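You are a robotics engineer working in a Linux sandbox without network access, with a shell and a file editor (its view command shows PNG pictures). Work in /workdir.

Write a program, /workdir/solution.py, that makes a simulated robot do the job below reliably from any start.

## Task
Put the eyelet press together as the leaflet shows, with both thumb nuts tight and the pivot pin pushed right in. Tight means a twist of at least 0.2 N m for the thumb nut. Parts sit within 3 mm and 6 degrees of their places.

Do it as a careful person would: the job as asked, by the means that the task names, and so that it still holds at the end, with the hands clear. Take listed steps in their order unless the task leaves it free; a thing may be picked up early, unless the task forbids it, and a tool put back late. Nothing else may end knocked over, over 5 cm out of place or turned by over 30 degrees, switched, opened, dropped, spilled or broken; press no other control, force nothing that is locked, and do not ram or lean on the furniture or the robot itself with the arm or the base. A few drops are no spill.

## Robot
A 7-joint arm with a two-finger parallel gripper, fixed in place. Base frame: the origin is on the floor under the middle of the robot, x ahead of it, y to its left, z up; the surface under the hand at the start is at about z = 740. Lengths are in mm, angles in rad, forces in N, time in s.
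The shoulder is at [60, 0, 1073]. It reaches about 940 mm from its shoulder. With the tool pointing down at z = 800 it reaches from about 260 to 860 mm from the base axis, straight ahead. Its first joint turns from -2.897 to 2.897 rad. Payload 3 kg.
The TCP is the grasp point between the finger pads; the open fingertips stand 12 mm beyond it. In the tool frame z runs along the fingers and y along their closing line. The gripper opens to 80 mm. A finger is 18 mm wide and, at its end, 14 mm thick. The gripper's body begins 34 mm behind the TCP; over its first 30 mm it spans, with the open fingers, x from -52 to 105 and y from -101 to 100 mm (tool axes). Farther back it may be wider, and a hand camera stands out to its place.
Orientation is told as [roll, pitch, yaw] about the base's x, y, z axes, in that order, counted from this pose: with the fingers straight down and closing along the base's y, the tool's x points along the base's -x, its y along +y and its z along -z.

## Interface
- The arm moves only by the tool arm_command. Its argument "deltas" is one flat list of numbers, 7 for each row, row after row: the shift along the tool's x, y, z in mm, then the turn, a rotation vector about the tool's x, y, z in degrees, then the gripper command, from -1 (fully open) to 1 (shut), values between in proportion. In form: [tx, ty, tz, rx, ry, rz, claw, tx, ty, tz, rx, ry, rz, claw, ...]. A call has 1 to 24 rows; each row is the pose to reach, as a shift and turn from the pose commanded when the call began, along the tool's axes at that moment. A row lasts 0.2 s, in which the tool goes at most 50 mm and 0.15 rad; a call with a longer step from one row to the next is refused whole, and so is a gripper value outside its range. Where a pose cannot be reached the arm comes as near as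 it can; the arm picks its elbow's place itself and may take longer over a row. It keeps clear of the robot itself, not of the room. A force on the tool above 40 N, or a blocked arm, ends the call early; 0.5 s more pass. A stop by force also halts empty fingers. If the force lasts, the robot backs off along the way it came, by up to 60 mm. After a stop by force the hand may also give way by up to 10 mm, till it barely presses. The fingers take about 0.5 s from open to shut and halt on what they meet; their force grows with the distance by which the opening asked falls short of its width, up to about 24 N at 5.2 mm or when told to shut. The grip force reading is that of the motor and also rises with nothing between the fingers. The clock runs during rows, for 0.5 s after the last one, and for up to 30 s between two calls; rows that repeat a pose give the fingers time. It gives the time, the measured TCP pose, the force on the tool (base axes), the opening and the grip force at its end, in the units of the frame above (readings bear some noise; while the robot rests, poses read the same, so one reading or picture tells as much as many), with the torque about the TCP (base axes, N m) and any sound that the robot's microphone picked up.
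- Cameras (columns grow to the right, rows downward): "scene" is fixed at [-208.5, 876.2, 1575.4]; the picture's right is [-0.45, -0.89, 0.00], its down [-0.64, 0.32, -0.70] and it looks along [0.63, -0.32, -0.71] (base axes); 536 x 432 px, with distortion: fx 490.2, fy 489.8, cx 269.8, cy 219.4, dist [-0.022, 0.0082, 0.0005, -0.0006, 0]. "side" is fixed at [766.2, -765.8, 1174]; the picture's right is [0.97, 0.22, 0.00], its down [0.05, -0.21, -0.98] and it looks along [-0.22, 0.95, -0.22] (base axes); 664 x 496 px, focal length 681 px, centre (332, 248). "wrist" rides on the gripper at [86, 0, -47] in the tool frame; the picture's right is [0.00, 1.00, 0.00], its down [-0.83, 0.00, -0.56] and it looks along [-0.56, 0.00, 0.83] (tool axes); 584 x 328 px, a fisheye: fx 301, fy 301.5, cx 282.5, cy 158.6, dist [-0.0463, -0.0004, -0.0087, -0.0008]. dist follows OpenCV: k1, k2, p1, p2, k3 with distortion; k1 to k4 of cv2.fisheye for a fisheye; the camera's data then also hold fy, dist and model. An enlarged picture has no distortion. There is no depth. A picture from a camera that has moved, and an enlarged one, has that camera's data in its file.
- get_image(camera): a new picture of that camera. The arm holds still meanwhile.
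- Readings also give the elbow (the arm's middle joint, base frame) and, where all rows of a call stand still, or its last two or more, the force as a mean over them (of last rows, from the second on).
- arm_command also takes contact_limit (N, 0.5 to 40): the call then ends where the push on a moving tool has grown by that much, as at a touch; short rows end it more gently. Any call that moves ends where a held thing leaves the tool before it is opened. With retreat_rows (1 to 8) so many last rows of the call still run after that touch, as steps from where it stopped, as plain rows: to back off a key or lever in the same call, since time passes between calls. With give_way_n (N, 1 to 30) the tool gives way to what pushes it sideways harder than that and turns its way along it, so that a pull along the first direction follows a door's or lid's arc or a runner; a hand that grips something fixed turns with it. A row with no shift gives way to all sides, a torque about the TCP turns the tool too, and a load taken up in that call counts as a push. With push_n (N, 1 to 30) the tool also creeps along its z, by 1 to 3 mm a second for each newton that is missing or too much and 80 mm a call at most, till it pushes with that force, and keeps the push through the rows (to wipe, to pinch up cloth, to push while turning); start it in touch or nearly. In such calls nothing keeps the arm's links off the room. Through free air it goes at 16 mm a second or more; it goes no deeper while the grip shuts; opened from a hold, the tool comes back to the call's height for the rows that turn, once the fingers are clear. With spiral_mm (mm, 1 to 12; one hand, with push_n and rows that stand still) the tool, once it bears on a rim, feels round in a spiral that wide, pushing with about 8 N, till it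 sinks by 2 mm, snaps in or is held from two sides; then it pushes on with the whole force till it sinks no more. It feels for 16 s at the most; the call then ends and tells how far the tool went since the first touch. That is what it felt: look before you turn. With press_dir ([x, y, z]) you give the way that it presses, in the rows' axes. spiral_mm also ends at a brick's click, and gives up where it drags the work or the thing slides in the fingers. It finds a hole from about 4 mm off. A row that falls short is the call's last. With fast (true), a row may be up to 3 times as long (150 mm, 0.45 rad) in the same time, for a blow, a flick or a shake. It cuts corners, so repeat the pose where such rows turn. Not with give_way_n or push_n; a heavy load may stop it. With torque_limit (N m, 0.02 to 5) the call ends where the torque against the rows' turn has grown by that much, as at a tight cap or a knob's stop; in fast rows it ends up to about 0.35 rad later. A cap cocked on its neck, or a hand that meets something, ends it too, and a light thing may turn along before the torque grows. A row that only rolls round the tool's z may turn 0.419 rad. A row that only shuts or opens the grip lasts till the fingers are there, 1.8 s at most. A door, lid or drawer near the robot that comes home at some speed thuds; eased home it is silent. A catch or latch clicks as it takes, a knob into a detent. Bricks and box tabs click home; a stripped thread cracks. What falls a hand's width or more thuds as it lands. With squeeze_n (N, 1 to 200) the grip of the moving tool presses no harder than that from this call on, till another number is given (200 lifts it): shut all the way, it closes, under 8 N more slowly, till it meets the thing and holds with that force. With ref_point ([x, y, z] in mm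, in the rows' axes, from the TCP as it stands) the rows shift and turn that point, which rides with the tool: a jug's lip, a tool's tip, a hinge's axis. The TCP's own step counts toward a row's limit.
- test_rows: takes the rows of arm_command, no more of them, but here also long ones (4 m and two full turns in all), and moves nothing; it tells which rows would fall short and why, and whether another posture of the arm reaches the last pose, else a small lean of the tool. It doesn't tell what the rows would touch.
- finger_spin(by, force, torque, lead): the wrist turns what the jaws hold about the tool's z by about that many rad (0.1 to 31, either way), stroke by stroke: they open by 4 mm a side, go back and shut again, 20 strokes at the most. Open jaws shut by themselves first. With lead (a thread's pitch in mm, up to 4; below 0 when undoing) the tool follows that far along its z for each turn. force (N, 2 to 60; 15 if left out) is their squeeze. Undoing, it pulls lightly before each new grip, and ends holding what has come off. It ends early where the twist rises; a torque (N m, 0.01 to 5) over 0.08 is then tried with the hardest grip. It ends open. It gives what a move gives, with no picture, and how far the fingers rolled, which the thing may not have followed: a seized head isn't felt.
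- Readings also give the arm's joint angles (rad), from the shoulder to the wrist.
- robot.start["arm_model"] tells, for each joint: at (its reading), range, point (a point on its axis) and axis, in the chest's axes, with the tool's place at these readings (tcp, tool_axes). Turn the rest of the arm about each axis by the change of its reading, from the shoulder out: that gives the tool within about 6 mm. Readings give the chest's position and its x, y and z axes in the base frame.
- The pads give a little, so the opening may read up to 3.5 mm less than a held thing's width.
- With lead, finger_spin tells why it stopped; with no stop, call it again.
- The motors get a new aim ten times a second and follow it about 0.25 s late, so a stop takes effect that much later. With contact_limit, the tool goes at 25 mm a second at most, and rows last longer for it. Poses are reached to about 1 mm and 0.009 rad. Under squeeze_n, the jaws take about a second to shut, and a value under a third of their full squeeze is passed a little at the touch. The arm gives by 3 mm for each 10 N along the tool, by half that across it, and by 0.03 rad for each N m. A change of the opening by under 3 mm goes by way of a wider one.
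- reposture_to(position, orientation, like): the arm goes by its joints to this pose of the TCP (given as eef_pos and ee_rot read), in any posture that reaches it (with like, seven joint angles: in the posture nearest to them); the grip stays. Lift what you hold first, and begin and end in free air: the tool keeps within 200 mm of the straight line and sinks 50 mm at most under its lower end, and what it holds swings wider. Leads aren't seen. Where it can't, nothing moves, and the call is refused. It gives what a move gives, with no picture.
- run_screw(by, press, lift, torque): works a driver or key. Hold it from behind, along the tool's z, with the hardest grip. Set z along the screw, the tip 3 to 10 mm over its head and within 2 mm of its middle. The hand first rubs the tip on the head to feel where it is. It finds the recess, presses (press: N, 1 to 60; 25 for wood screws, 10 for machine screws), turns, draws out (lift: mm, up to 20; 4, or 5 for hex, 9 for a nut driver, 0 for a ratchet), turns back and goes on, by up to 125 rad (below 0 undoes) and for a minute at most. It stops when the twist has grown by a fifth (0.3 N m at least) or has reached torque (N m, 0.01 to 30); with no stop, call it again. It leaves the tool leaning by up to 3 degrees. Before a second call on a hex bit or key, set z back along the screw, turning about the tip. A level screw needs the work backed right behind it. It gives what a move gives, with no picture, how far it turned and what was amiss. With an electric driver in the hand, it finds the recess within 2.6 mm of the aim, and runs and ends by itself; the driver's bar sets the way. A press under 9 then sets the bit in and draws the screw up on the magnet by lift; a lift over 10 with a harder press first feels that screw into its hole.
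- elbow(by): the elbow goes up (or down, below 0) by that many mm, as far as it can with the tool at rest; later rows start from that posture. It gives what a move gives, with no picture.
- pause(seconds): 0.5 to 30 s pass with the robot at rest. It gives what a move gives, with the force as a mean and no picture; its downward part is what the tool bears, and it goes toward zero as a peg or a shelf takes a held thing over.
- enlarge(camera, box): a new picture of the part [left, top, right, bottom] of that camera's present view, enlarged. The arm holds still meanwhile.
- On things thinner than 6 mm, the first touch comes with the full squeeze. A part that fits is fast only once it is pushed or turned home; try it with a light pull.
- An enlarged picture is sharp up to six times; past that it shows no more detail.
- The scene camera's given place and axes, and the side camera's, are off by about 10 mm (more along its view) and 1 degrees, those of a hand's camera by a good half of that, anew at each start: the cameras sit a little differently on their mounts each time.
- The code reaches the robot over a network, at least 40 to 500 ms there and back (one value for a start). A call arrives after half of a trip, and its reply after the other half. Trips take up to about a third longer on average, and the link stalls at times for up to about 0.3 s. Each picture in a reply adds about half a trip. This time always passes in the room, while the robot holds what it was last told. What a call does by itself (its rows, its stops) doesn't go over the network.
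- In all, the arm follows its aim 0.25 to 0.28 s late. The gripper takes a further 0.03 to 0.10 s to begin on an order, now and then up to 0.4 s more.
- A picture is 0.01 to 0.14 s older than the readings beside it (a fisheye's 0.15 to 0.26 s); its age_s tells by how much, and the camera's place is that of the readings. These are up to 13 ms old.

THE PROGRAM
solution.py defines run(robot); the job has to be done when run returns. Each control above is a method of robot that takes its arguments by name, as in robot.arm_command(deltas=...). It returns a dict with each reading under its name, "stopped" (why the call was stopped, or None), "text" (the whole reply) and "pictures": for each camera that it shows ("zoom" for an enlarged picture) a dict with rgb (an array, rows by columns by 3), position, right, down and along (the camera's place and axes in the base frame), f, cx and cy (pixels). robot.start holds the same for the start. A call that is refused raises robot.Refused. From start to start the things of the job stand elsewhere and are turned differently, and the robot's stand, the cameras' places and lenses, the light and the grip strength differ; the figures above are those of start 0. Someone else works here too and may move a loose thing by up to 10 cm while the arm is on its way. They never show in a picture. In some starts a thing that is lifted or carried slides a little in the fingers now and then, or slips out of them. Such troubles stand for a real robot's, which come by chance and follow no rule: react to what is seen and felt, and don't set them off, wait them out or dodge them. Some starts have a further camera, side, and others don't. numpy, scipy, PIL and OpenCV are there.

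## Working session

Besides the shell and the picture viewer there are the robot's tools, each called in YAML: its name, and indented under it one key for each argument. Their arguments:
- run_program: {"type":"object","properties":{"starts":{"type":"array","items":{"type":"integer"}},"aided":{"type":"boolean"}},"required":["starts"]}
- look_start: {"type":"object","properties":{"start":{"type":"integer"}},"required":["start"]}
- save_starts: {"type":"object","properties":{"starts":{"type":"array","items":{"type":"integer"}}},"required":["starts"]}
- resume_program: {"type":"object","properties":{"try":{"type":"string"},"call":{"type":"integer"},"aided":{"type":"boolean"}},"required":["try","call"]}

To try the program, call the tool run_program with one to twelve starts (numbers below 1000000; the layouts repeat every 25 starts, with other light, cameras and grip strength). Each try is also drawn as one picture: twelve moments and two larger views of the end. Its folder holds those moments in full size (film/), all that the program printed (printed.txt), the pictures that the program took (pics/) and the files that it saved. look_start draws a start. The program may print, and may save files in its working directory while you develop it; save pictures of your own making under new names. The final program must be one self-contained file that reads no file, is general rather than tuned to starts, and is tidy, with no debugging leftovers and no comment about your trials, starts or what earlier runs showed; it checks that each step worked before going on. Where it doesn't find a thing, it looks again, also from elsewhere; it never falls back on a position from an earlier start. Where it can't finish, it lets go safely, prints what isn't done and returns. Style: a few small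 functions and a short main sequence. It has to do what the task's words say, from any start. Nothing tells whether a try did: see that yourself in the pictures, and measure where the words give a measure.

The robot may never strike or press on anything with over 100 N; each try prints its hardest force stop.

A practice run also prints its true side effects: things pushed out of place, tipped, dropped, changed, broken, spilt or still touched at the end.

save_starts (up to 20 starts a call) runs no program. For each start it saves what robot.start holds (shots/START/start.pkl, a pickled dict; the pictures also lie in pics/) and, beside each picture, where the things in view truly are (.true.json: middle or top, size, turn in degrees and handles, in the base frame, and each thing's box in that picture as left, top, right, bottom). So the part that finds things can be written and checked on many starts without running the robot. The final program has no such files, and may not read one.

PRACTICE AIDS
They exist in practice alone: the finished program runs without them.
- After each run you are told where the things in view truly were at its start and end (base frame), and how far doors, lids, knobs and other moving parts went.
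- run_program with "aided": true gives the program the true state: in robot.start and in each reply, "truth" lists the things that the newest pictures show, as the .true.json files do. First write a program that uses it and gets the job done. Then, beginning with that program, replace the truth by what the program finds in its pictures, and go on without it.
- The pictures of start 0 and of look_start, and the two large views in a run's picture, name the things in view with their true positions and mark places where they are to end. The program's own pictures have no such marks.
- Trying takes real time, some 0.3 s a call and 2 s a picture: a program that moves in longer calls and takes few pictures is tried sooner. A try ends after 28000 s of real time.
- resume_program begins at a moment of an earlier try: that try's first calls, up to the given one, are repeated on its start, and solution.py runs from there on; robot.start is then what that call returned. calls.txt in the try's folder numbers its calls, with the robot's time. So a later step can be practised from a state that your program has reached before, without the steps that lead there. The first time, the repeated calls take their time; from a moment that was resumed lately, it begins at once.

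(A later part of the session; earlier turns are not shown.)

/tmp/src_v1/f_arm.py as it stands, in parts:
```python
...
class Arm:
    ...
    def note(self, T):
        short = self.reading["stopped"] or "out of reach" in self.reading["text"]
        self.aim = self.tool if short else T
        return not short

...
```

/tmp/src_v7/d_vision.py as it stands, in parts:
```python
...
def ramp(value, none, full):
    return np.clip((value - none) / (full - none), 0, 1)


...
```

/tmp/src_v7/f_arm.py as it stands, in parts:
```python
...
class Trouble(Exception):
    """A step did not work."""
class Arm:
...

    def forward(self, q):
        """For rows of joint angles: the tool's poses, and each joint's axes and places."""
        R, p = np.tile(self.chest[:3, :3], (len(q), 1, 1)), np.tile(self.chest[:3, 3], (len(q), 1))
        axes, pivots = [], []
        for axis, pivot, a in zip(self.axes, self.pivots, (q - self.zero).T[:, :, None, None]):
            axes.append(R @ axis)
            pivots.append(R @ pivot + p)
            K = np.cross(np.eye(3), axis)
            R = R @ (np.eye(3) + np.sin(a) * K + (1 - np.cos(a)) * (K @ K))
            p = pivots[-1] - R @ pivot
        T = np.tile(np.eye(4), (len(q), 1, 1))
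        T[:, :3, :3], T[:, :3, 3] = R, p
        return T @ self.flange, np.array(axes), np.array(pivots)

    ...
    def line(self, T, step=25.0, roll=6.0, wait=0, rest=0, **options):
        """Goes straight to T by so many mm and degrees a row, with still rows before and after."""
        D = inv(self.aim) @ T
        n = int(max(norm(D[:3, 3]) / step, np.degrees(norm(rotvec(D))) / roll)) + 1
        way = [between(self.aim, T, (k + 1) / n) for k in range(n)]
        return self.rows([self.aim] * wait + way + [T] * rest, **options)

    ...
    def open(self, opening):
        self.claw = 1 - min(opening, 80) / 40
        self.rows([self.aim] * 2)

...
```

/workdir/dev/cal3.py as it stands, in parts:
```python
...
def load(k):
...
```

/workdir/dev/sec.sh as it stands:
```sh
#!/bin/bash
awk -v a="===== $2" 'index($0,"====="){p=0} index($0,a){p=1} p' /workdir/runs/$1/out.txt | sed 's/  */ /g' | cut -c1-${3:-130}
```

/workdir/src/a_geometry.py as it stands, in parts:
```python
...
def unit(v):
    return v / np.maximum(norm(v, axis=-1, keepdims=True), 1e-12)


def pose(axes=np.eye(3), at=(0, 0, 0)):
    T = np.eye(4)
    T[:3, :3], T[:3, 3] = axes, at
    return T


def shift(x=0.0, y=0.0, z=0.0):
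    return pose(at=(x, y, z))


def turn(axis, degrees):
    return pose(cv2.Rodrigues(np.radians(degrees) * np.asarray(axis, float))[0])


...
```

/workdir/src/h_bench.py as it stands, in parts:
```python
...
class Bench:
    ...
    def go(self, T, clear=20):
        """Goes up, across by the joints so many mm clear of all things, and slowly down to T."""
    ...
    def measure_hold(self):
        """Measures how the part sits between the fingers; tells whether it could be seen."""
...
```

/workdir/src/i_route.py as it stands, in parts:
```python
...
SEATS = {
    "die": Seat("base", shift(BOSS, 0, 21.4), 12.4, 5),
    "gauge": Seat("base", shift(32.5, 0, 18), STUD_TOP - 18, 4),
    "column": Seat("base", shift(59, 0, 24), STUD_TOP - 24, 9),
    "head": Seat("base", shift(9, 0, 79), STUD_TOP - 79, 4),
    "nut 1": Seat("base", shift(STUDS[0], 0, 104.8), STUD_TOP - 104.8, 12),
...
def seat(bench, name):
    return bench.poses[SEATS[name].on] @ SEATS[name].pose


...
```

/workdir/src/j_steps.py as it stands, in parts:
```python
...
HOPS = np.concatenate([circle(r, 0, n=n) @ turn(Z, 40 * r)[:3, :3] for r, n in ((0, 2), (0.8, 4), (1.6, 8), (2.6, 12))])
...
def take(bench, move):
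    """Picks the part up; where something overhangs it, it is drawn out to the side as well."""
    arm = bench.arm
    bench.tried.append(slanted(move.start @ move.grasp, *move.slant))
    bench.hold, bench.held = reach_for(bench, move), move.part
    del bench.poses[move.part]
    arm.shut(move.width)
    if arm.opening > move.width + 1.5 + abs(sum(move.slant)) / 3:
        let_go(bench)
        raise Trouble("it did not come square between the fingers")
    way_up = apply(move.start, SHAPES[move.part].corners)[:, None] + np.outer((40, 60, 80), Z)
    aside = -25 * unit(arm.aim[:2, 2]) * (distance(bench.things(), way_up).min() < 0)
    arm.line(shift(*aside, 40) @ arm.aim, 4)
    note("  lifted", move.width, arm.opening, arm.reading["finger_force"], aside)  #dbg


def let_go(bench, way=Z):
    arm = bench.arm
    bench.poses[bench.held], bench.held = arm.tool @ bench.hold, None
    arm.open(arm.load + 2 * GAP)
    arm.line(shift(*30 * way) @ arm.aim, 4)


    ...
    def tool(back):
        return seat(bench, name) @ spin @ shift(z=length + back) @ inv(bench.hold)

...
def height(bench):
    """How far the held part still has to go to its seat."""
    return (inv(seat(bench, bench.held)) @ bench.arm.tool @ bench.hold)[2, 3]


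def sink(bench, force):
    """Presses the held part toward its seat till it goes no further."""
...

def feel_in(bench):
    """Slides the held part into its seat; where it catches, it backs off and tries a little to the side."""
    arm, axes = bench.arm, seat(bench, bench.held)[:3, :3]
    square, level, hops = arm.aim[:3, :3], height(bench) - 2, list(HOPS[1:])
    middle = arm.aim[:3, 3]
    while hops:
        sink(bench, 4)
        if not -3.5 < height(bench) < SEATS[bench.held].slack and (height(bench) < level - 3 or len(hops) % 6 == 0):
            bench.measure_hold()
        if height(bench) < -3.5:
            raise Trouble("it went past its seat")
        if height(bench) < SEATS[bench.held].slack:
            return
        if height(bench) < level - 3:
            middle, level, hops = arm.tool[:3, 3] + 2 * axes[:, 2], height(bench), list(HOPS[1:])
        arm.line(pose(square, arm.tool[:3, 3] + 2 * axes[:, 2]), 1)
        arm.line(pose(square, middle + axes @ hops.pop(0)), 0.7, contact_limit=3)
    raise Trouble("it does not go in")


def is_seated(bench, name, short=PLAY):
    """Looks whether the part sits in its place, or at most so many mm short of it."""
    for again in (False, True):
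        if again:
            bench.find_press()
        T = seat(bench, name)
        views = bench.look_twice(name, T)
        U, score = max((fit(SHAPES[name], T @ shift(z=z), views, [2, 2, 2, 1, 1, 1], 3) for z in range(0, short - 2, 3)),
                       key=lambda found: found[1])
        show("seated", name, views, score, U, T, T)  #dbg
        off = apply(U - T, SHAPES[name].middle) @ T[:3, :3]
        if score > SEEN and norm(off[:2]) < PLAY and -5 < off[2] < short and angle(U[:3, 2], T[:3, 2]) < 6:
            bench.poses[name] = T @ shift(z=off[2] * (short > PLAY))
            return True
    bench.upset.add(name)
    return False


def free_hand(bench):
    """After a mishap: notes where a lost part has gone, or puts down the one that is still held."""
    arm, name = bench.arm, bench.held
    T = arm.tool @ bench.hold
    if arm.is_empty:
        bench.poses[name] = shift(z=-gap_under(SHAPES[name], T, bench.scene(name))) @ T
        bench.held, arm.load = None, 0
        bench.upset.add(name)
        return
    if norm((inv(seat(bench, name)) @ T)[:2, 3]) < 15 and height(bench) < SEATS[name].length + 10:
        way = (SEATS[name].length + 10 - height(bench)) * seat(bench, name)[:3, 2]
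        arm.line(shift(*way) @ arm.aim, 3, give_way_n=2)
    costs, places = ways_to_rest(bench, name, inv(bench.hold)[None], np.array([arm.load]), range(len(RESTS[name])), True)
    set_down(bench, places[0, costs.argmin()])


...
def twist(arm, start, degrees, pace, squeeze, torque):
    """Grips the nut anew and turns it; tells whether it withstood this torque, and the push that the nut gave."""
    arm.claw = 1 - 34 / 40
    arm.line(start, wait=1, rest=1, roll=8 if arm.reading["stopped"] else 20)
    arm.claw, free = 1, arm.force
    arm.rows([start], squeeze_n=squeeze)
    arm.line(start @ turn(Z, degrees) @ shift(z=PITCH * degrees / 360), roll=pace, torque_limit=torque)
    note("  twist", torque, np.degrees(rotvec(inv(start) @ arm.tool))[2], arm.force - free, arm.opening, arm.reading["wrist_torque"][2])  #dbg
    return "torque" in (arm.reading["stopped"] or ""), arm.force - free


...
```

```bash
cd /workdir && python - <<'E'
import pickle,numpy as np,glob,cv2
np.set_printoptions(precision=1,suppress=True)
st,log,fits,states=pickle.load(open('runs/032_start1039/log.pkl','rb'))
for i in [125,126,127,128,129,*range(270,291)]:
    n,k,r=log[i]
    if 'eef_pos' not in r: continue
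    t={t['name']:(t['centre'],t['tilt']) for t in r.get('truth') or [] if 'gauge' in t['name'] or 'base' in t['name']}
    print(i+1,n[:3],np.array(r['eef_pos']),np.array(r['wrist_force']),r['wrist_torque'],r['grip_width'],list(t.values()),(r['stopped'] or '')[:30])
fs=[glob.glob(f'runs/032_start1039/v{n:03}*')[0] for n in (17,19)]
cv2.imwrite('m.png',np.hstack([cv2.resize(cv2.imread(f),(480,480)) for f in fs]))
E
grep -h "plan gauge seat" runs/0{18,19,21,25,32}*/out.txt | sed 's/.* at *\[ *//' | awk '{printf "%d\n",$1/10}' | sort -n | uniq -c | tr '\n' ';'; for f in $(grep -l "plan gauge seat.*at \[ *-[56]" runs/0{17,18,19,20,21,22,25,32}*/out.txt); do echo $f $(sh dev/sec.sh $(basename $(dirname $f)) gauge 150 | grep -c sink) $(sh dev/sec.sh $(basename $(dirname $f)) gauge 150 | grep "plan gauge seat" | sed 's/.* at//' | tail -1 | cut -c1-22) $(sh dev/sec.sh $(basename $(dirname $f)) gauge 150 | grep sink | tail -1); done
```

```text
126 arm [442.4 401.  843.8] [0.5 0.5 0.5] [-0.01, 0.03, 0.0] 27.4 [([461.0, 427.0, 801.0], 0), ([480.0, 453.0, 831.0], 0)] 
127 arm [442.1 400.4 809.7] [-0.4  0.4  0. ] [0.04, -0.05, -0.01] 27.4 [([461.0, 427.0, 801.0], 0), ([480.0, 453.0, 798.0], 1)] 
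128 arm [441.7 400.4 803.2] [-1.  -0.4  0.6] [0.51, -0.33, 0.15] 27.4 [([461.0, 427.0, 801.0], 0), ([480.0, 452.0, 792.0], 2)] 
129 arm [441.9 400.  802.3] [0.3 1.1 4.7] [0.68, -0.51, 0.07] 27.4 [([461.0, 427.0, 801.0], 0), ([480.0, 452.0, 792.0], 3)] 
130 arm [441.8 399.8 802.1] [-0.7  1.3  2.9] [0.45, -0.51, -0.03] 27.4 [([461.0, 427.0, 801.0], 0), ([480.0, 452.0, 792.0], 3)] 
271 arm [438.8 396.3 788.8] [0.6 0.2 4.5] [0.55, -0.49, -0.01] 27.6 [([461.0, 426.0, 801.0], 0), ([479.0, 451.0, 784.0], 8)] 
272 arm [438.7 396.4 789. ] [ 3.5  2.8 -4.1] [0.68, -0.35, -0.05] 27.6 [([461.0, 426.0, 801.0], 0), ([478.0, 451.0, 785.0], 8)] 
273 arm [439.  396.2 789. ] [-1.3 -0.2  0.4] [0.41, -0.51, -0.02] 27.6 [([461.0, 426.0, 801.0], 0), ([479.0, 451.0, 785.0], 8)] stopped in row 5: the force on
274 arm [443.9 401.1 860.6] [ 0.5  2.  -2.7] [-0.05, -0.01, 0.0] 27.6 [([461.0, 426.0, 801.0], 0), ([481.0, 454.0, 838.0], 8)] 
275 arm [451.1 406.  895.3] [ -1.3   0.1 -20.9] [0.0, -0.04, 0.02] 27.8 [([458.0, 419.0, 818.0], 9), ([484.0, 454.0, 857.0], 22)] 
277 arm [460.3 415.5 957.1] [  0.1  -0.8 -23.2] [-0.15, 0.01, 0.0] 27.2 [([467.0, 427.0, 876.0], 10), ([493.0, 463.0, 917.0], 23)] 
278 rep [458.9 199.3 959.5] [ -0.8  -0.1 -23.8] [-0.01, 0.03, 0.02] 27.2 [([462.0, 209.0, 875.0], 13), ([474.0, 253.0, 916.0], 25)] 
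279 arm [458.3 199.3 908.7] [ -0.7  -0.4 -23.7] [-0.05, 0.03, -0.02] 27.2 [([462.0, 210.0, 822.0], 11), ([474.0, 254.0, 867.0], 24)] stopped in row 15: the force o
281 arm [457.9 199.5 960.8] [ -0.6   0.5 -23.3] [-0.05, 0.02, -0.02] 27.2 [([462.0, 211.0, 871.0], 10), ([473.0, 255.0, 919.0], 23)] 
282 rep [528.6 188.3 959.2] [ -0.5   0.9 -22.8] [-0.01, -0.03, 0.03] 27.2 [([536.0, 184.0, 866.0], 12), ([578.0, 162.0, 915.0], 25)] 
283 arm [528.1 188.  915.7] [ -1.2  -1.1 -24.3] [-0.01, -0.04, 0.01] 27.2 [([537.0, 183.0, 820.0], 11), ([578.0, 160.0, 873.0], 24)] stopped in row 13: the force o
285 arm [527.3 187.4 960.2] [ -0.1   0.1 -22.9] [0.0, 0.0, 0.0] 27.2 [([535.0, 182.0, 862.0], 11), ([577.0, 159.0, 918.0], 24)] 
286 rep [601.7  91.4 958.6] [ -0.9   0.  -24.2] [0.04, 0.1, 0.09] 27.2 [([600.0, 101.0, 857.0], 11), ([587.0, 147.0, 916.0], 24)] 
287 arm [601.5  91.9 921.5] [  0.    0.1 -23.5] [-0.09, -0.01, 0.0] 27.2 [([599.0, 103.0, 818.0], 9), ([586.0, 148.0, 880.0], 22)] stopped in row 11: the force o
289 arm [601.3  91.  958.8] [ -0.2   0.3 -23.6] [-0.13, -0.01, -0.01] 27.2 [([600.0, 102.0, 853.0], 9), ([586.0, 148.0, 917.0], 22)] 
290 rep [597.7 114.1 966.2] [-1.8  0.3 -0.4] [-0.01, -0.05, 0.02] 0.2 [([598.0, 109.0, 808.0], 4), ([595.0, 137.0, 871.0], 16)] the held thing left the tool; 
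291 arm [597.5 113.6 965.8] [-0.3 -0.1  0. ] [0.01, -0.03, 0.01] 79.4 [([598.0, 109.0, 808.0], 4), ([595.0, 137.0, 871.0], 16)] 
      3 -7;     54 -6;runs/017_start0/out.txt 5 [-67.6 0. 23. ] z [ 0 142 363s sink [ 0.21 -0.27 0.86] [ 0.56 -0.29 2.6 ] 0.23
runs/017_start1/out.txt 6 [-67.6 0. 23. ] z [ 0 108 269s sink [-1.69 0.09 0.82] [-0.64 -0.49 3.1 ] 0.47
runs/017_start12/out.txt 11 [-67.6 0. 27. ] z [ 0 129 305s sink [-2.47 0.15 3.07] [-0.45 -1.11 3.2 ] 0.55
runs/017_start14/out.txt 5 [-67.6 0. 23. ] z [ 0 146 332s sink [ 0.37 -0.45 1.09] [-0.37 0.35 4.3 ] 0.18
runs/017_start3/out.txt 5 [-67.6 0. 23. ] z [ 0 100 277s sink [-0.34 0.36 0.7 ] [ 1.1 -0.14 3. ] 0.22
runs/017_start7/out.txt 5 [-68.12 0. 22.95] z [ 112 277s sink [ 0.68 -0.2 1.83] [0.02 0.23 3.5 ] 0.92
runs/018_start27/out.txt 5 [-67.3 0. 33. ] z [ 0 113 313s sink [-0.24 -0.3 0.43] [ 0.07 -0.12 3.5 ] 0.33
runs/018_start29/out.txt 5 [-67.3 0. 27. ] z [ 0 121 312s sink [0.59 0.8 0.36] [ 0.59 -2. 4.9 ] 0.2
runs/018_start30/out.txt 5 [-67.3 0. 27. ] z [ 0 116 284s sink [0.8 0.04 1.09] [ 0.64 -2.09 3.7 ] 0.15
runs/018_start31/out.txt 5 [-68.17 0. 24.92] z [ 103 263s sink [-0.07 0.34 0.78] [ 0.72 -1.22 3.8 ] 0.14
runs/018_start33/out.txt 5 [-67.3 0. 25. ] z [ 0 109 314s sink [ 0.35 -0.38 0.75] [-0.11 -0.08 3.2 ] 0.04
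runs/018_start38/out.txt 5 [-67.3 0. 31. ] z [ 0 110 309s sink [0.18 0.05 1.46] [-1.01 -1.38 2.2 ] 0.23
runs/018_start42/out.txt 5 [-67.3 0. 23. ] z [ 0 116 283s sink [0.03 0.64 0.84] [-0.01 -0.95 4.9 ] 0.23
runs/018_start44/out.txt 5 [-67.3 0. 31. ] z [ 0 105 244s sink [-0.05 -0.04 0.19] [-0.68 -0.26 2.5 ] 0.15
runs/018_start45/out.txt 5 [-67.3 0. 31. ] z [ 0 114 271s sink [0.64 0.14 3.85] [1.15 0.37 3.7 ] 0.32
runs/018_start46/out.txt 5 [-67.3 0. 23. ] z [ 0 139 361s sink [ 0.33 -0.2 0.2 ] [ 0.57 -0.01 2.2 ] 0.17
runs/018_start47/out.txt 5 [-67.3 0. 23. ] z [ 0 108 301s sink [-0.14 -0. 0.56] [1.28 0.2 3.8 ] 0.04
runs/019_start25/out.txt 5 [-67.3 0. 27. ] z [ 0 137 388s sink [0.27 0.16 0.51] [1.48 1.48 1.9 ] 0.09
runs/019_start26/out.txt 5 [-67.3 0. 27. ] z [ 0 110 245s sink [0.37 0.3 0.12] [ 0.28 -0. 3.3 ] 0.08
runs/019_start35/out.txt 5 [-67.3 0. 27. ] z [ 0 125 264s sink [ 0.17 -0.17 0.89] [ 0.84 -0.69 1.9 ] 0.3
runs/019_start36/out.txt 5 [-67.3 0. 27. ] z [ 0 122 258s sink [0.19 0.27 0.51] [-0.17 -0.14 2.7 ] 0.05
runs/019_start49/out.txt 5 [-68.17 0. 24.92] z [ 115 254s sink [-0.63 0.34 0.8 ] [0.2 0.25 3.1 ] 0.15
runs/019_start52/out.txt 5 [-67.3 0. 33. ] z [ 0 111 254s sink [-0.81 -0.06 0.85] [-0.6 -0.79 5.2 ] 0.15
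runs/019_start63/out.txt 0 [-67.3 0. 31. ] z [ 0
runs/019_start66/out.txt 5 [-67.3 0. 27. ] z [ 0 266 559s sink [0.6 0.06 0.79] [ 0.77 -0.36 2.7 ] 0.25
runs/020_start53/out.txt 5 [-67.3 0. 27. ] z [ 0 187 455s sink [ 0.4 -0.14 0.02] [-0.1 0.01 4.6 ] 0.22
runs/020_start54/out.txt 16 [-67.3 0. 29. ] z [ 0 152 298s sink [-0.11 -0.42 3.92] [-0.4 0.7 3.1] 2.7
runs/020_start55/out.txt 5 [-67.3 0. 27. ] z [ 0 160 371s sink [-0.64 -0.21 1.06] [0.73 0.04 3.4 ] 0.16
runs/020_start57/out.txt 5 [-67.3 0. 27. ] z [ 0 166 361s sink [ 0.07 -0.38 0.14] [-0.68 1.03 4.6 ] 0.09
runs/020_start60/out.txt 5 [-67.3 0. 27. ] z [ 0 231 570s sink [ 0.06 0.49 -0.16] [ 1.09 -0.21 3.2 ] 0.07
runs/020_start61/out.txt 5 [-67.3 0. 29. ] z [ 0 307 708s sink [-0.01 -0.08 1.73] [-0.6 -1.38 5.4 ] 0.27
runs/020_start62/out.txt 5 [-67.3 0. 27. ] z [ 0 139 297s sink [ 0.06 -0.15 0.5 ] [-0.25 -1.01 2.2 ] 0.12
runs/020_start64/out.txt 5 [-67.3 0. 27. ] z [ 0 217 486s sink [0.42 0.46 1. ] [-0.61 0.67 2.7 ] 0.19
runs/020_start65/out.txt 5 [-67.3 0. 31. ] z [ 0 210 672s sink [ 1.48 -0.16 -0.12] [1.31 0.37 4.5 ] 0.47
runs/020_start68/out.txt 5 [-67.3 0. 27. ] z [ 0 187 446s sink [-0.46 -0.53 0.37] [ 0.59 -0.11 2.9 ] 0.13
runs/021_start75/out.txt 5 [-67.3 0. 27. ] z [ 0 179 409s sink [ 0.77 -0.13 -0.02] [-0.06 0.22 3.8 ] 0.21
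runs/021_start76/out.txt 5 [-67.3 0. 27. ] z [ 0 137 275s sink [0.29 0.29 0.26] [ 0.78 -0.35 4.1 ] 0.13
runs/021_start77/out.txt 5 [-67.3 0. 33. ] z [ 0 135 289s sink [0.07 0.45 0.76] [-1.37 -0.6 2.8 ] 0.23
runs/021_start78/out.txt 5 [-67.3 0. 27. ] z [ 0 131 296s sink [-0.71 -0.15 0.79] [0.55 1.95 5.3 ] 0.17
runs/021_start79/out.txt 5 [-67.3 0. 29. ] z [ 0 124 290s sink [-0.27 0.34 1.09] [ 0.4 -0.21 2.8 ] 0.18
runs/021_start80/out.txt 5 [-67.3 0. 27. ] z [ 0 151 351s sink [1.07 0.11 0.39] [0.49 0.65 5.4 ] 0.1
runs/021_start81/out.txt 5 [-67.3 0. 27. ] z [ 0 124 274s sink [0.22 0.43 0.71] [-0.59 0.43 4.6 ] 0.06
runs/021_start82/out.txt 5 [-67.3 0. 27. ] z [ 0 128 275s sink [ 0.23 -0.68 0.38] [-0.47 2.8 4.7 ] 0.17
runs/021_start83/out.txt 5 [-67.3 0. 27. ] z [ 0 129 284s sink [1.62 0.22 0.15] [-0.3 -0.45 3.8 ] 0.32
runs/021_start85/out.txt 5 [-67.3 0. 27. ] z [ 0 122 295s sink [ 1.15 -0.05 -0.95] [ 0.31 -0.93 3. ] 0.15
runs/021_start86/out.txt 5 [-67.3 0. 27. ] z [ 0 139 286s sink [-0.06 0.15 0.36] [-0.49 -0.52 3.5 ] 0.18
runs/022_start87/out.txt 5 [-67.3 0. 27. ] z [ 0 209 511s sink [ 0.22 -0.05 0.12] [ 0.69 -2.07 2.6 ] 0.03
runs/022_start88/out.txt 5 [-67.3 0. 31. ] z [ 0 1501 4454s sink [ 1.49 -0.34 3.29] [0.54 0.73 3.9 ] 0.51
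runs/022_start89/out.txt 5 [-67.3 0. 27. ] z [ 0 168 349s sink [ 0.06 -0.46 0.58] [-1.25 0.21 3.3 ] 0.15
runs/022_start90/out.txt 5 [-67.3 0. 31. ] z [ 0 128 316s sink [-0.11 0.46 0.92] [ 0.07 -2.98 3.7 ] 0.16
runs/022_start91/out.txt 5 [-67.3 0. 27. ] z [ 0 245 589s sink [-0.32 0.25 -0.04] [ 0.14 -0. 4.4 ] 0.19
runs/022_start92/out.txt 5 [-67.3 0. 27. ] z [ 0 152 311s sink [0.37 0.24 0.56] [0.94 1.15 3.8 ] 0.11
runs/022_start93/out.txt 5 [-67.3 0. 27. ] z [ 0 124 265s sink [-0.16 0.01 0.95] [-0.14 -0.69 3. ] 0.22
runs/022_start94/out.txt 5 [-67.3 0. 33. ] z [ 0 175 381s sink [0.13 0.41 0.43] [-0.63 -0.98 2.9 ] 0.15
runs/022_start95/out.txt 5 [-67.3 0. 31. ] z [ 0 185 405s sink [ 1.08 -0.67 1.28] [0.5 0.02 3.4 ] 0.73
runs/022_start96/out.txt 5 [-67.3 0. 27. ] z [ 0 151 340s sink [1.09 0.22 0.98] [-0.08 -0.5 2.8 ] 0.36
runs/022_start97/out.txt 5 [-67.3 0. 27. ] z [ 0 131 270s sink [0.1 0.36 0.39] [ 1.11 -0.7 3.5 ] 0.02
runs/022_start98/out.txt 5 [-67.3 0. 31. ] z [ 0 222 559s sink [ 0.96 -0.18 2.1 ] [-0.31 -1.1 3.2 ] 0.63
runs/025_start100/out.txt 5 [-67.3 0. 27. ] z [ 0 354 900s sink [-0.69 -0.41 1.62] [0.5 0.35 3.7 ] 0.05
runs/025_start101/out.txt 5 [-67.3 0. 27. ] z [ 0 130 277s sink [0.19 0.29 0.37] [-0.85 -0.14 3. ] 0.08
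runs/025_start102/out.txt 5 [-67.3 0. 33. ] z [ 0 131 295s sink [-0.5 0.18 0.26] [1.58 0.15 3.5 ] 0.18
runs/025_start103/out.txt 5 [-67.3 0. 27. ] z [ 0 125 278s sink [-0.1 -0.45 0.73] [-0.01 0.61 5.7 ] 0.1
runs/025_start104/out.txt 5 [-67.3 0. 29. ] z [ 0 120 249s sink [0.1 0.41 0.52] [-0.3 -0.5 2.9] 0.32
runs/025_start105/out.txt 5 [-67.3 0. 27. ] z [ 0 134 286s sink [1.66 0.12 0.37] [ 0.09 -0.64 4.4 ] 0.28
runs/025_start106/out.txt 5 [-67.3 0. 27. ] z [ 0 130 299s sink [ 0.59 -0.21 0.98] [ 0.42 -0.05 3.1 ] 0.21
runs/025_start107/out.txt 5 [-67.3 0. 27. ] z [ 0 124 278s sink [ 0.47 -0.22 -0.38] [ 1.05 -0.59 2.1 ] 0.18
runs/025_start108/out.txt 5 [-67.3 0. 27. ] z [ 0 130 267s sink [-0.4 -0.33 0.71] [2.03 0.9 5.1 ] 0.14
runs/025_start109/out.txt 5 [-67.3 0. 27. ] z [ 0 131 285s sink [-0.98 0.47 2.27] [0.37 0.46 3.5 ] 0.22
runs/025_start110/out.txt 5 [-67.3 0. 27. ] z [ 0 137 277s sink [ 0.44 0.32 -0.3 ] [-0.28 0.23 3.7 ] 0.08
runs/025_start111/out.txt 5 [-67.3 0. 27. ] z [ 0 135 264s sink [-0.17 0. 0.56] [-0.33 0.96 3. ] 0.11
runs/032_start1004/out.txt 5 [-67.3 0. 29. ] z [ 0 209 503s sink [0.59 0.15 0.23] [ 0.21 -0.51 4.8 ] 0.33
runs/032_start1013/out.txt 5 [-67.3 0. 31. ] z [ 0 132 325s sink [0.26 0.21 2.78] [-0.87 0.68 2.2 ] 0.16
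runs/032_start1015/out.txt 5 [-67.3 0. 33. ] z [ 0 214 621s sink [0.08 1.04 0.95] [-1.62 -0.77 3.9 ] 0.41
runs/032_start1018/out.txt 5 [-67.3 0. 27. ] z [ 0 122 263s sink [-0.42 -0.15 0.98] [-0.23 0.52 3.6 ] 0.18
runs/032_start1022/out.txt 5 [-67.3 0. 27. ] z [ 0 123 308s sink [-0.76 -0.71 1.25] [ 1.16 -0.82 4.1 ] 0.13
runs/032_start1039/out.txt 54 [-65.04 0. 32.8 ] z [ 271 569s sink [-1.35 -0.37 7.76] [ 0.51 -0.36 4.5 ] 5.95
runs/032_start1060/out.txt 5 [-67.3 0. 27. ] z [ 0 137 317s sink [-0.15 -0.04 0.74] [-1.37 -0.68 3.7 ] 0.24
runs/032_start112/out.txt 5 [-67.3 0. 27. ] z [ 0 182 460s sink [-0.11 -0.11 0.81] [ 0.22 -0.29 2.1 ] 0.2
runs/032_start115/out.txt 5 [-67.3 0. 31. ] z [ 0 124 275s sink [0.45 0.54 2.37] [ 0.18 -0.9 3. ] 0.29
runs/032_start122/out.txt 5 [-67.3 0. 27. ] z [ 0 128 274s sink [ 0.57 -0.11 0.49] [ 0.32 -0.03 3.5 ] 0.19
```

View /workdir/m.png

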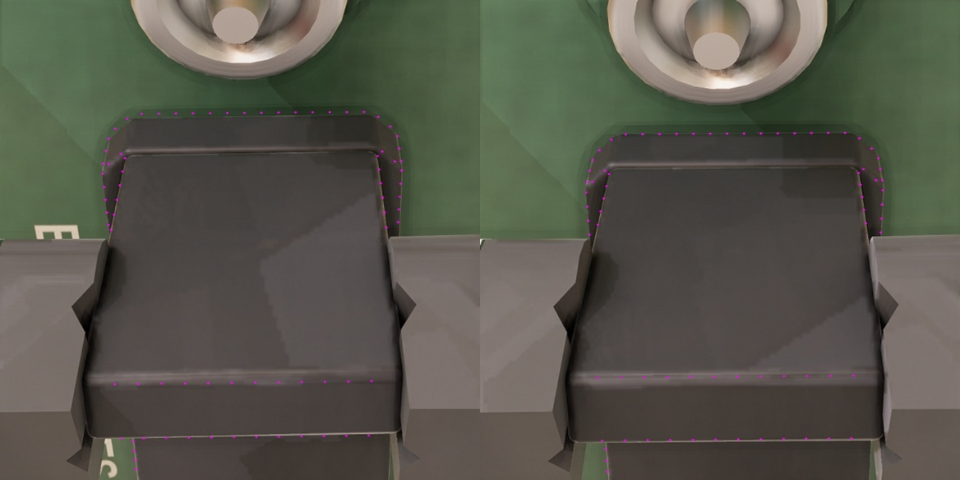

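```bash
cd /workdir && cp -r src /tmp/src_v8 && sh dev/sec.sh 032_start115 head 150 | grep sink | head -3; sh dev/sec.sh 032_start122 "nut 1" 150 | head -8 | cut -c1-130; sh dev/sec.sh 032_start122 pin 150 > /tmp/p.txt; head -16 /tmp/p.txt; n=$(grep -n TROUBLE /tmp/p.txt | head -1 | cut -d: -f1); sed -n "17,${n}p" /tmp/p.txt | grep sink | sed 's/.*sink \[ *//; s/\].*//' | awk '{printf "%.1f,%.1f,%.0f ",$1,$2,$3}'; echo; tail -12 /tmp/p.txt; sh dev/sec.sh 032_start122 lever 150 | tail -3
```

```text
204 445s sink [-0.42 0.22 33.92] [ 1.11 0.27 -6.1 ] 0.32
205 451s sink [0.38 0.21 0.63] [-1.51 0.68 1.2 ] 0.04
206 453s sink [0.57 0.08 0.63] [-1.19 0.43 -1. ] 0.1
222 458s ===== nut 1 real 677
229 470s [32] locate nut 1 score 0.62 moved [-0.09 0.02 -0.01] [ 0. 0. -0.06]
229 470s plan nut 1 seat cost 3.6 0.0 0.15 slant (0, 0) 6.0 26.0 at [ 0. 0. 15.] z [ 0. 0. -1.] x [-1. 0. 0.]
234 480s [33] last nut 1 score 0.01 moved [-0.21 -0.67 -0. ] [-0. -0. -0.05]
234 480s TROUBLE nut 1 it is no longer where it was
242 494s [34] locate nut 1 score 0.0 moved [-0.94 0.13 0.01] [0. 0. 0.]
249 507s search nut 1 [(0.51, 539, 202, 739), (0.32, 547, 194, 748), (0.31, 540, 202, 760), (0.26, 540, 207, 743), (0.23, 533, 199
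252 517s [35] identify nut 1 score 0.59 at [540.08 202.5 747.74]
731 1566s ===== pin real 2131
738 1577s [82] locate pin score 0.53 moved [0.27 0.07 0.15] [-0.26 0.18 -0.15]
738 1577s plan pin seat cost 5.75 1.5 2.26 slant (0, 0) 6.0 16.0 at [-10.83 0. 15.91] z [ 0.98 0. -0.17] x [-0.17 0. -0.98]
743 1598s [83] last pin score 0.56 moved [ 0.07 -0.3 0. ] [-0. 0. -0.01]
750 1610s down [-0.37 0.58 -0.14]
752 1615s lifted 16.0 14.7 28.6 [-0. -0.]
757 1623s [84] press head score 0.28 moved [ 0.56 -0.15 -0. ] [-0. -0. 0.24]
758 1623s [85] hold pin score 0.59 moved [-0.09 -0.06 -0.02] [ 0. -0. -0.17]
762 1635s [86] press head score 0.33 moved [-0.38 -0.16 0. ] [-0. -0. -0.15]
763 1635s [87] hold pin score 0.51 moved [0.12 0.08 0.24] [-0.05 -0.01 0.12]
769 1644s sink [-0.07 0.55 29.44] [-0.63 -0.6 3.98] 0.29
770 1646s sink [-0.34 0.19 29.41] [-0.93 -0.1 2.65] 0.13
773 1651s sink [ 1.63 -0.21 29.39] [ 0.53 -1.7 3.06] 0.13
774 1653s sink [ 1.31 -0.15 29.38] [ 0.54 -0.4 3.28] 0.23
775 1653s [88] hold pin score 0.56 moved [-0.03 -0. 0.09] [-0.01 -0.01 -0.02]
778 1658s sink [ 2.46 -1.13 29.32] [-0.45 -0.1 5.58] 0.23
2.6,-1.2,29 1.9,0.7,29 1.9,0.7,29 -0.7,0.6,29 -0.8,0.8,29 1.7,-1.3,29 1.7,-1.3,29 1.5,-1.2,29 1.7,-1.4,29 2.6,-0.8,29 2.4,-0.7,29 1.5,0.6,29 1.8,0.7,29 1.4,1.3,29 1.2,1.4,29 0.4,1.4,29 0.0,1.6,29 -0.9,0.4,29 -0.8,0.2,29 -0.3,-0.8,29 -0.5,-0.6,29 0.7,-2.1,29 0.3,-2.0,29 1.9,-2.9,28 2.0,-2.9,28 1.4,-2.7,29 1.4,-2.5,29 2.6,-2.1,28 2.6,-2.2,28 3.2,-1.2,28 3.3,-1.1,28 2.8,0.1,28 2.6,0.6,28 3.1,1.7,28 3.1,1.9,28 1.1,1.3,28 0.7,1.4,28 0.4,2.0,28 0.1,2.2,28 -0.7,0.8,28 -0.7,1.3,28 -2.1,0.5,28 -1.7,0.1,28 -1.5,-0.7,28 -1.5,-0.5,28 
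900 1888s [95] last pin score 0.37 moved [ 0.34 0.58 -0. ] [ 0. -0. -1.39]
907 1901s down [0.39 0.65 0.52]
909 1906s lifted 16.0 14.6 28.8 [0. 0.]
914 1914s [96] press head score 0.35 moved [0.46 1.16 0.01] [ 0. 0. -0.5]
915 1914s [97] hold pin score 0.58 moved [-0.07 -0.09 -0.19] [ 0.05 -0. -0.29]
918 1921s [98] press head score 0.32 moved [-0.17 -0.19 0. ] [-0. 0. -0.16]
919 1921s [99] hold pin score 0.58 moved [ 0.04 0.03 -0.03] [-0.03 -0. 0.01]
922 1927s sink [-0.32 -0.5 20.58] [-0.04 -0.1 0.09] 0.12
923 1932s sink [-0.39 -0.44 0.29] [-0.3 -1.2 2.26] 0.04
924 1934s sink [-0.55 -0.28 0.22] [-0.47 0.3 2.41] 0.11
934 1952s [100] seated pin score 0.54 moved [-0.91 -1.19 -0.34] [0.51 0.25 0. ]
935 1953s end real 2736
721 1549s sink [-0.18 -0.32 -0.52] [0.99 0.77 3.4 ] 0.17
722 1551s sink [-0.34 -0.21 -0.38] [ 1.85 -0.25 2.5 ] 0.3
731 1566s [81] seated lever score 0.55 moved [ 0.06 -0.39 -0.46] [-0.14 0.04 -0.15]
```

```bash
cd /workdir && python - <<'E'
def sub(f,a,b):
    s=open(f).read(); assert s.count(a)==1,(f,a,s.count(a)); open(f,'w').write(s.replace(a,b))
f='src/f_arm.py'
sub(f,'''    def forward(self, q):
''','''    def torque_about(self, point):
        """The torque on the tool (N m) about a point that rides with it."""
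        return self.reading["wrist_torque"] - np.cross(self.tool[:3, :3] @ point, self.force) / 1000

    def forward(self, q):
''')
f='src/j_steps.py'
s=open(f).read();a=s.index('def feel_in');b=s.index('def is_seated')
s=s[:a]+'''def uncocked(bench, tool, unloaded):
    """The tool pose turned about the held part so as to give in to a torque that binds it."""
    origin = bench.hold[:3, 3]
    torque = (bench.arm.torque_about(origin) - unloaded) @ tool[:3, :3]
    note("  uncock", torque)  #dbg
    return tool @ shift(*origin) @ turn(unit(torque), 2 * ramp(norm(torque), 0.15, 0.5)) @ shift(*-origin)


def feel_in(bench):
    """Slides the held part into its seat; where it catches, it backs off and tries a little to the side."""
    arm, axes, slack = bench.arm, seat(bench, bench.held)[:3, :3], SEATS[bench.held].slack
    middle, level, hops, unloaded = arm.aim, height(bench) - 2, list(HOPS[1:]), arm.torque_about(bench.hold[:3, 3])
    while hops:
        sink(bench, 4)
        if not -3.5 < height(bench) < slack and (height(bench) < level - 3 or len(hops) % 6 == 0):
            bench.measure_hold()
        if height(bench) < -3.5:
            raise Trouble("it went past its seat")
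        if height(bench) < slack:
            return
        back = pose(middle[:3, :3], arm.tool[:3, 3] + 2 * axes[:, 2])
        if height(bench) < level - 3:
            middle, level, hops = back, height(bench), list(HOPS[1:])
        arm.line(back, 1)
        middle = uncocked(bench, middle, unloaded)
        arm.line(shift(*axes @ hops.pop(0)) @ middle, 0.7, contact_limit=3)
    raise Trouble("it does not go in")


'''+s[b:]
open(f,'w').write(s)
sub(f,'''        arm.line(shift(*way) @ arm.aim, 3, give_way_n=2)
''','''        pull(bench, way, give_way_n=2)
''')
sub(f,'''    arm.line(shift(*aside, 40) @ arm.aim, 4)
''','''    pull(bench, np.r_[aside, 40])
''')
sub(f,'''def let_go(bench, way=Z):
''','''def pull(bench, way, **options):
    """Draws the held part this way; if it is caught, the hand goes back and lets go."""
    arm, start = bench.arm, bench.arm.aim
    if not arm.line(shift(*way) @ start, 4, contact_limit=14, **options) and norm(arm.force) > 12:
        arm.line(start, 2, contact_limit=5)
        let_go(bench)
        raise Trouble("it is caught")


def let_go(bench, way=Z):
''')
import pickle,numpy as np
np.set_printoptions(precision=2,suppress=True)
st,log,fits,states=pickle.load(open('runs/032_start1039/log.pkl','rb'))
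print(list(states))
for i in (124,132,133,136,137,139,140): r=log[i-1][2];print(i,r['wrist_force'],r['wrist_torque'],r['eef_pos'][2],(r['stopped'] or '')[:20])
print([l for l in log[278][2]['text'].split('\n') if 'stop' in l])
import glob
m=[]
for f in glob.glob('runs/032*/log.pkl'):
    lg=pickle.load(open(f,'rb'))[1]
    for i in range(1,len(lg)):
        if lg[i-1][1].get('squeeze_n')==200 and len(lg[i-1][1]['deltas'])==21 and 'wrist_force' in lg[i][2]: m.append(np.linalg.norm(np.subtract(lg[i][2]['wrist_force'],lg[i-1][2]['wrist_force'])))
print(np.sort(m)[-14:])
E
```

```text
[0, 95]
124 [0.7, 0.1, -1.1] [-0.07, 0.01, -0.05] 896.1 
132 [-2.1, -3.4, 1.4] [1.0, -1.06, -0.05] 802.2 
133 [-2.7, -2.9, 1.7] [0.97, -1.06, -0.02] 802.3 
136 [-2.1, -1.2, -0.2] [1.43, -1.19, -0.02] 802.3 
137 [-4.1, -2.4, 1.1] [1.3, -1.17, 0.09] 802.3 
139 [0.5, 1.3, -0.1] [0.83, -0.95, -0.05] 802.3 
140 [-0.6, -0.9, -0.3] [0.61, -0.72, -0.04] 802.3 stopped in row 2: th
["stopped in row 15: the force on the tool changed by as much as was asked; the commanded pose now lies on the row's line, as far along as the tool got"]
[4.12 4.21 4.29 4.31 4.59 4.69 4.78 4.85 4.87 5.16 5.72 5.88 6.2  6.21]
```

```bash
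cd /workdir && ls && wc -l src/*.py && cat build.py && cat dev/harness.py
```

```text
build.py
dev
m.png
m2.png
m3.png
mont.py
pics
runs
shots
solution.py
src
start0
tl.py
tl2.py
   64 src/a_geometry.py
  146 src/b_shapes.py
   96 src/c_models.py
  169 src/d_vision.py
  180 src/e_find.py
  154 src/f_arm.py
  137 src/g_plan.py
  289 src/h_bench.py
  117 src/i_route.py
  279 src/j_steps.py
 1631 total
"""build.py            -> final solution.py (no #dbg lines)
build.py dev [stop=NAME] [from=RUN:CALL] [extra=FILE] -> with logging harness"""
import sys,glob,pickle,re
parts=[open(f).read().strip('\n') for f in sorted(glob.glob('/workdir/src/*.py'))]
s='\n\n\n'.join(parts)+'\n'
if 'dev' in sys.argv:
    o=dict(a.split('=') for a in sys.argv[2:])
    if 'extra' in o: s+=open(o['extra']).read()
    s+=open('/workdir/dev/harness.py').read()+f"STOP={o.get('stop')!r}\n"
    if 'from' in o:
        r,c=o['from'].split(':');st,_,_,states=pickle.load(open(f'/workdir/runs/{r}/log.pkl','rb'))
        s+=f"START=pickle.loads({pickle.dumps(st)!r})\nSTATE=pickle.loads({states[int(c)]!r})\n"
    else: s+='START=STATE=None\n'
else: s=''.join(l for l in s.splitlines(True) if not l.rstrip().endswith('#dbg'))
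compile(s,'solution.py','exec');open('/workdir/solution.py','w').write(s);print(s.count('\n'),'lines')

import pickle,time,traceback,types
np.set_printoptions(precision=2,suppress=True,linewidth=200)
LOG=types.SimpleNamespace(f=None,spy=None,n=0,t0=time.time(),fits=[],states={})
class Spy:
    def __init__(s,robot): s.r=robot;s.start=robot.start;s.Refused=robot.Refused;s.log=[];s.time=0;s.truth={}
    def __getattr__(s,n):
        def f(**k):
            try: r=getattr(s.r,n)(**k)
            except s.Refused as e: note('     > REFUSED',n,e,k if n=='reposture_to' else '');s.log.append((n,k,{}));raise
            s.log.append((n,k,{a:b for a,b in r.items() if a!='pictures'}));s.time=r.get('time_s',s.time)
            for t in r.get('truth') or []: s.truth[t['name']]=t
            odd=[l for l in r['text'].split('\n') if l.split(':')[0] not in r or l.startswith('sound')]
            if odd and n not in('enlarge','finger_spin'): note('     >',n,' '.join(odd).replace('the force on the tool changed by as much as was asked','force').split('; the commanded')[0][:230])
            return r
        return f
def note(*a):
    print(f'{len(LOG.spy.log)} {LOG.spy.time:.0f}s',*[round(float(x),2) if isinstance(x,float) else x for x in a],file=LOG.f,flush=True)
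def dots(im,v,shape,T,col):
    for p in v.edges(shape,T)[2]: cv2.circle(im,tuple((p*16).astype(int)),12,col,-1,cv2.LINE_AA,4)
def pack(v): return dict(jpg=cv2.imencode('.png',v.rgb)[1],f=v.f,cx=v.centre[0]+.5,cy=v.centre[1]+.5,tool=v.tool,mount=v.mount,opening=v.opening,wide=v.wide,hand={k:t[1] for k,t in v.hand.items()})
def show(tag,name,views,score,T,was=None,frame=np.eye(4)):
    m=SHAPES[name].middle
    note(f'[{LOG.n}]',tag,name,'score',float(score),*(('at',apply(T,m)) if was is None else ('moved',(apply(T,m)-apply(was,m))@frame[:3,:3],np.degrees(rotvec(T@inv(was)))@frame[:3,:3])))
    ims=[]
    for v in views:
        im=v.rgb[...,::-1].copy();dots(im,v,SHAPES[name],T,(255,0,255));ims.append(cv2.resize(im,(584,584)))
        if not hasattr(v,'packed'): v.packed=pack(v)
    cv2.imwrite(f'v{LOG.n:03}_{tag}_{name.replace(" ","")}.jpg',np.hstack(ims))
    LOG.fits.append((LOG.n,tag,name,[v.packed for v in views],score,T,was,dict(LOG.bench.poses),LOG.bench.table));LOG.n+=1
def scene_shot(bench,views):
    ims=[]
    for v in views[:5]:
        im=v.rgb[...,::-1].copy();v.screens=[]
        for n,T in bench.poses.items(): dots(im,v,SHAPES[n],T,(255,0,255))
        ims.append(im)
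    cv2.imwrite(f's{LOG.n:03}_scene.jpg',np.hstack(ims[1:4]));note(f'[{LOG.n}] survey',{n:apply(T,SHAPES[n].middle).round().astype(int).tolist() for n,T in bench.poses.items()})
    LOG.fits.append((LOG.n,'survey','',[pack(v) for v in views],0,None,None,dict(bench.poses),bench.table));LOG.n+=1
def checkpoint(bench,name):
    global STATE
    LOG.bench=bench
    if STATE:
        bench.__dict__.update(STATE['bench']);bench.arm.__dict__.update(STATE['arm']);STATE=None
        if norm(bench.arm.aim-bench.arm.tool)>3: bench.arm.aim=bench.arm.tool;bench.arm.claw=0.9
    if name in bench.built: return
    note('=====',name,f'real {time.time()-LOG.t0:.0f}')
    LOG.states[len(LOG.spy.log)]=pickle.dumps(dict(bench={k:v for k,v in bench.__dict__.items() if k not in('robot','arm','lens')},arm={k:v for k,v in bench.arm.__dict__.items() if k in('aim','claw','bias')}))
    if name==STOP: raise KeyboardInterrupt
main=run
def run(robot):
    LOG.spy=spy=Spy(robot);LOG.f=open('out.txt','w')
    if START: spy.start={**START,**robot.start,'pictures':START['pictures']};START['pictures']['wrist']['rgb']=np.zeros((328,584,3),np.uint8)
    try: main(spy)
    except KeyboardInterrupt: pass
    except Exception: note(traceback.format_exc())
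    finally:
        note(f'end real {time.time()-LOG.t0:.0f}')
        st={**spy.start,'pictures':{c:{k:v for k,v in p.items() if k!='rgb'} for c,p in spy.start['pictures'].items()}}
        pickle.dump((st,spy.log,LOG.fits,LOG.states),open('log.pkl','wb'))
```

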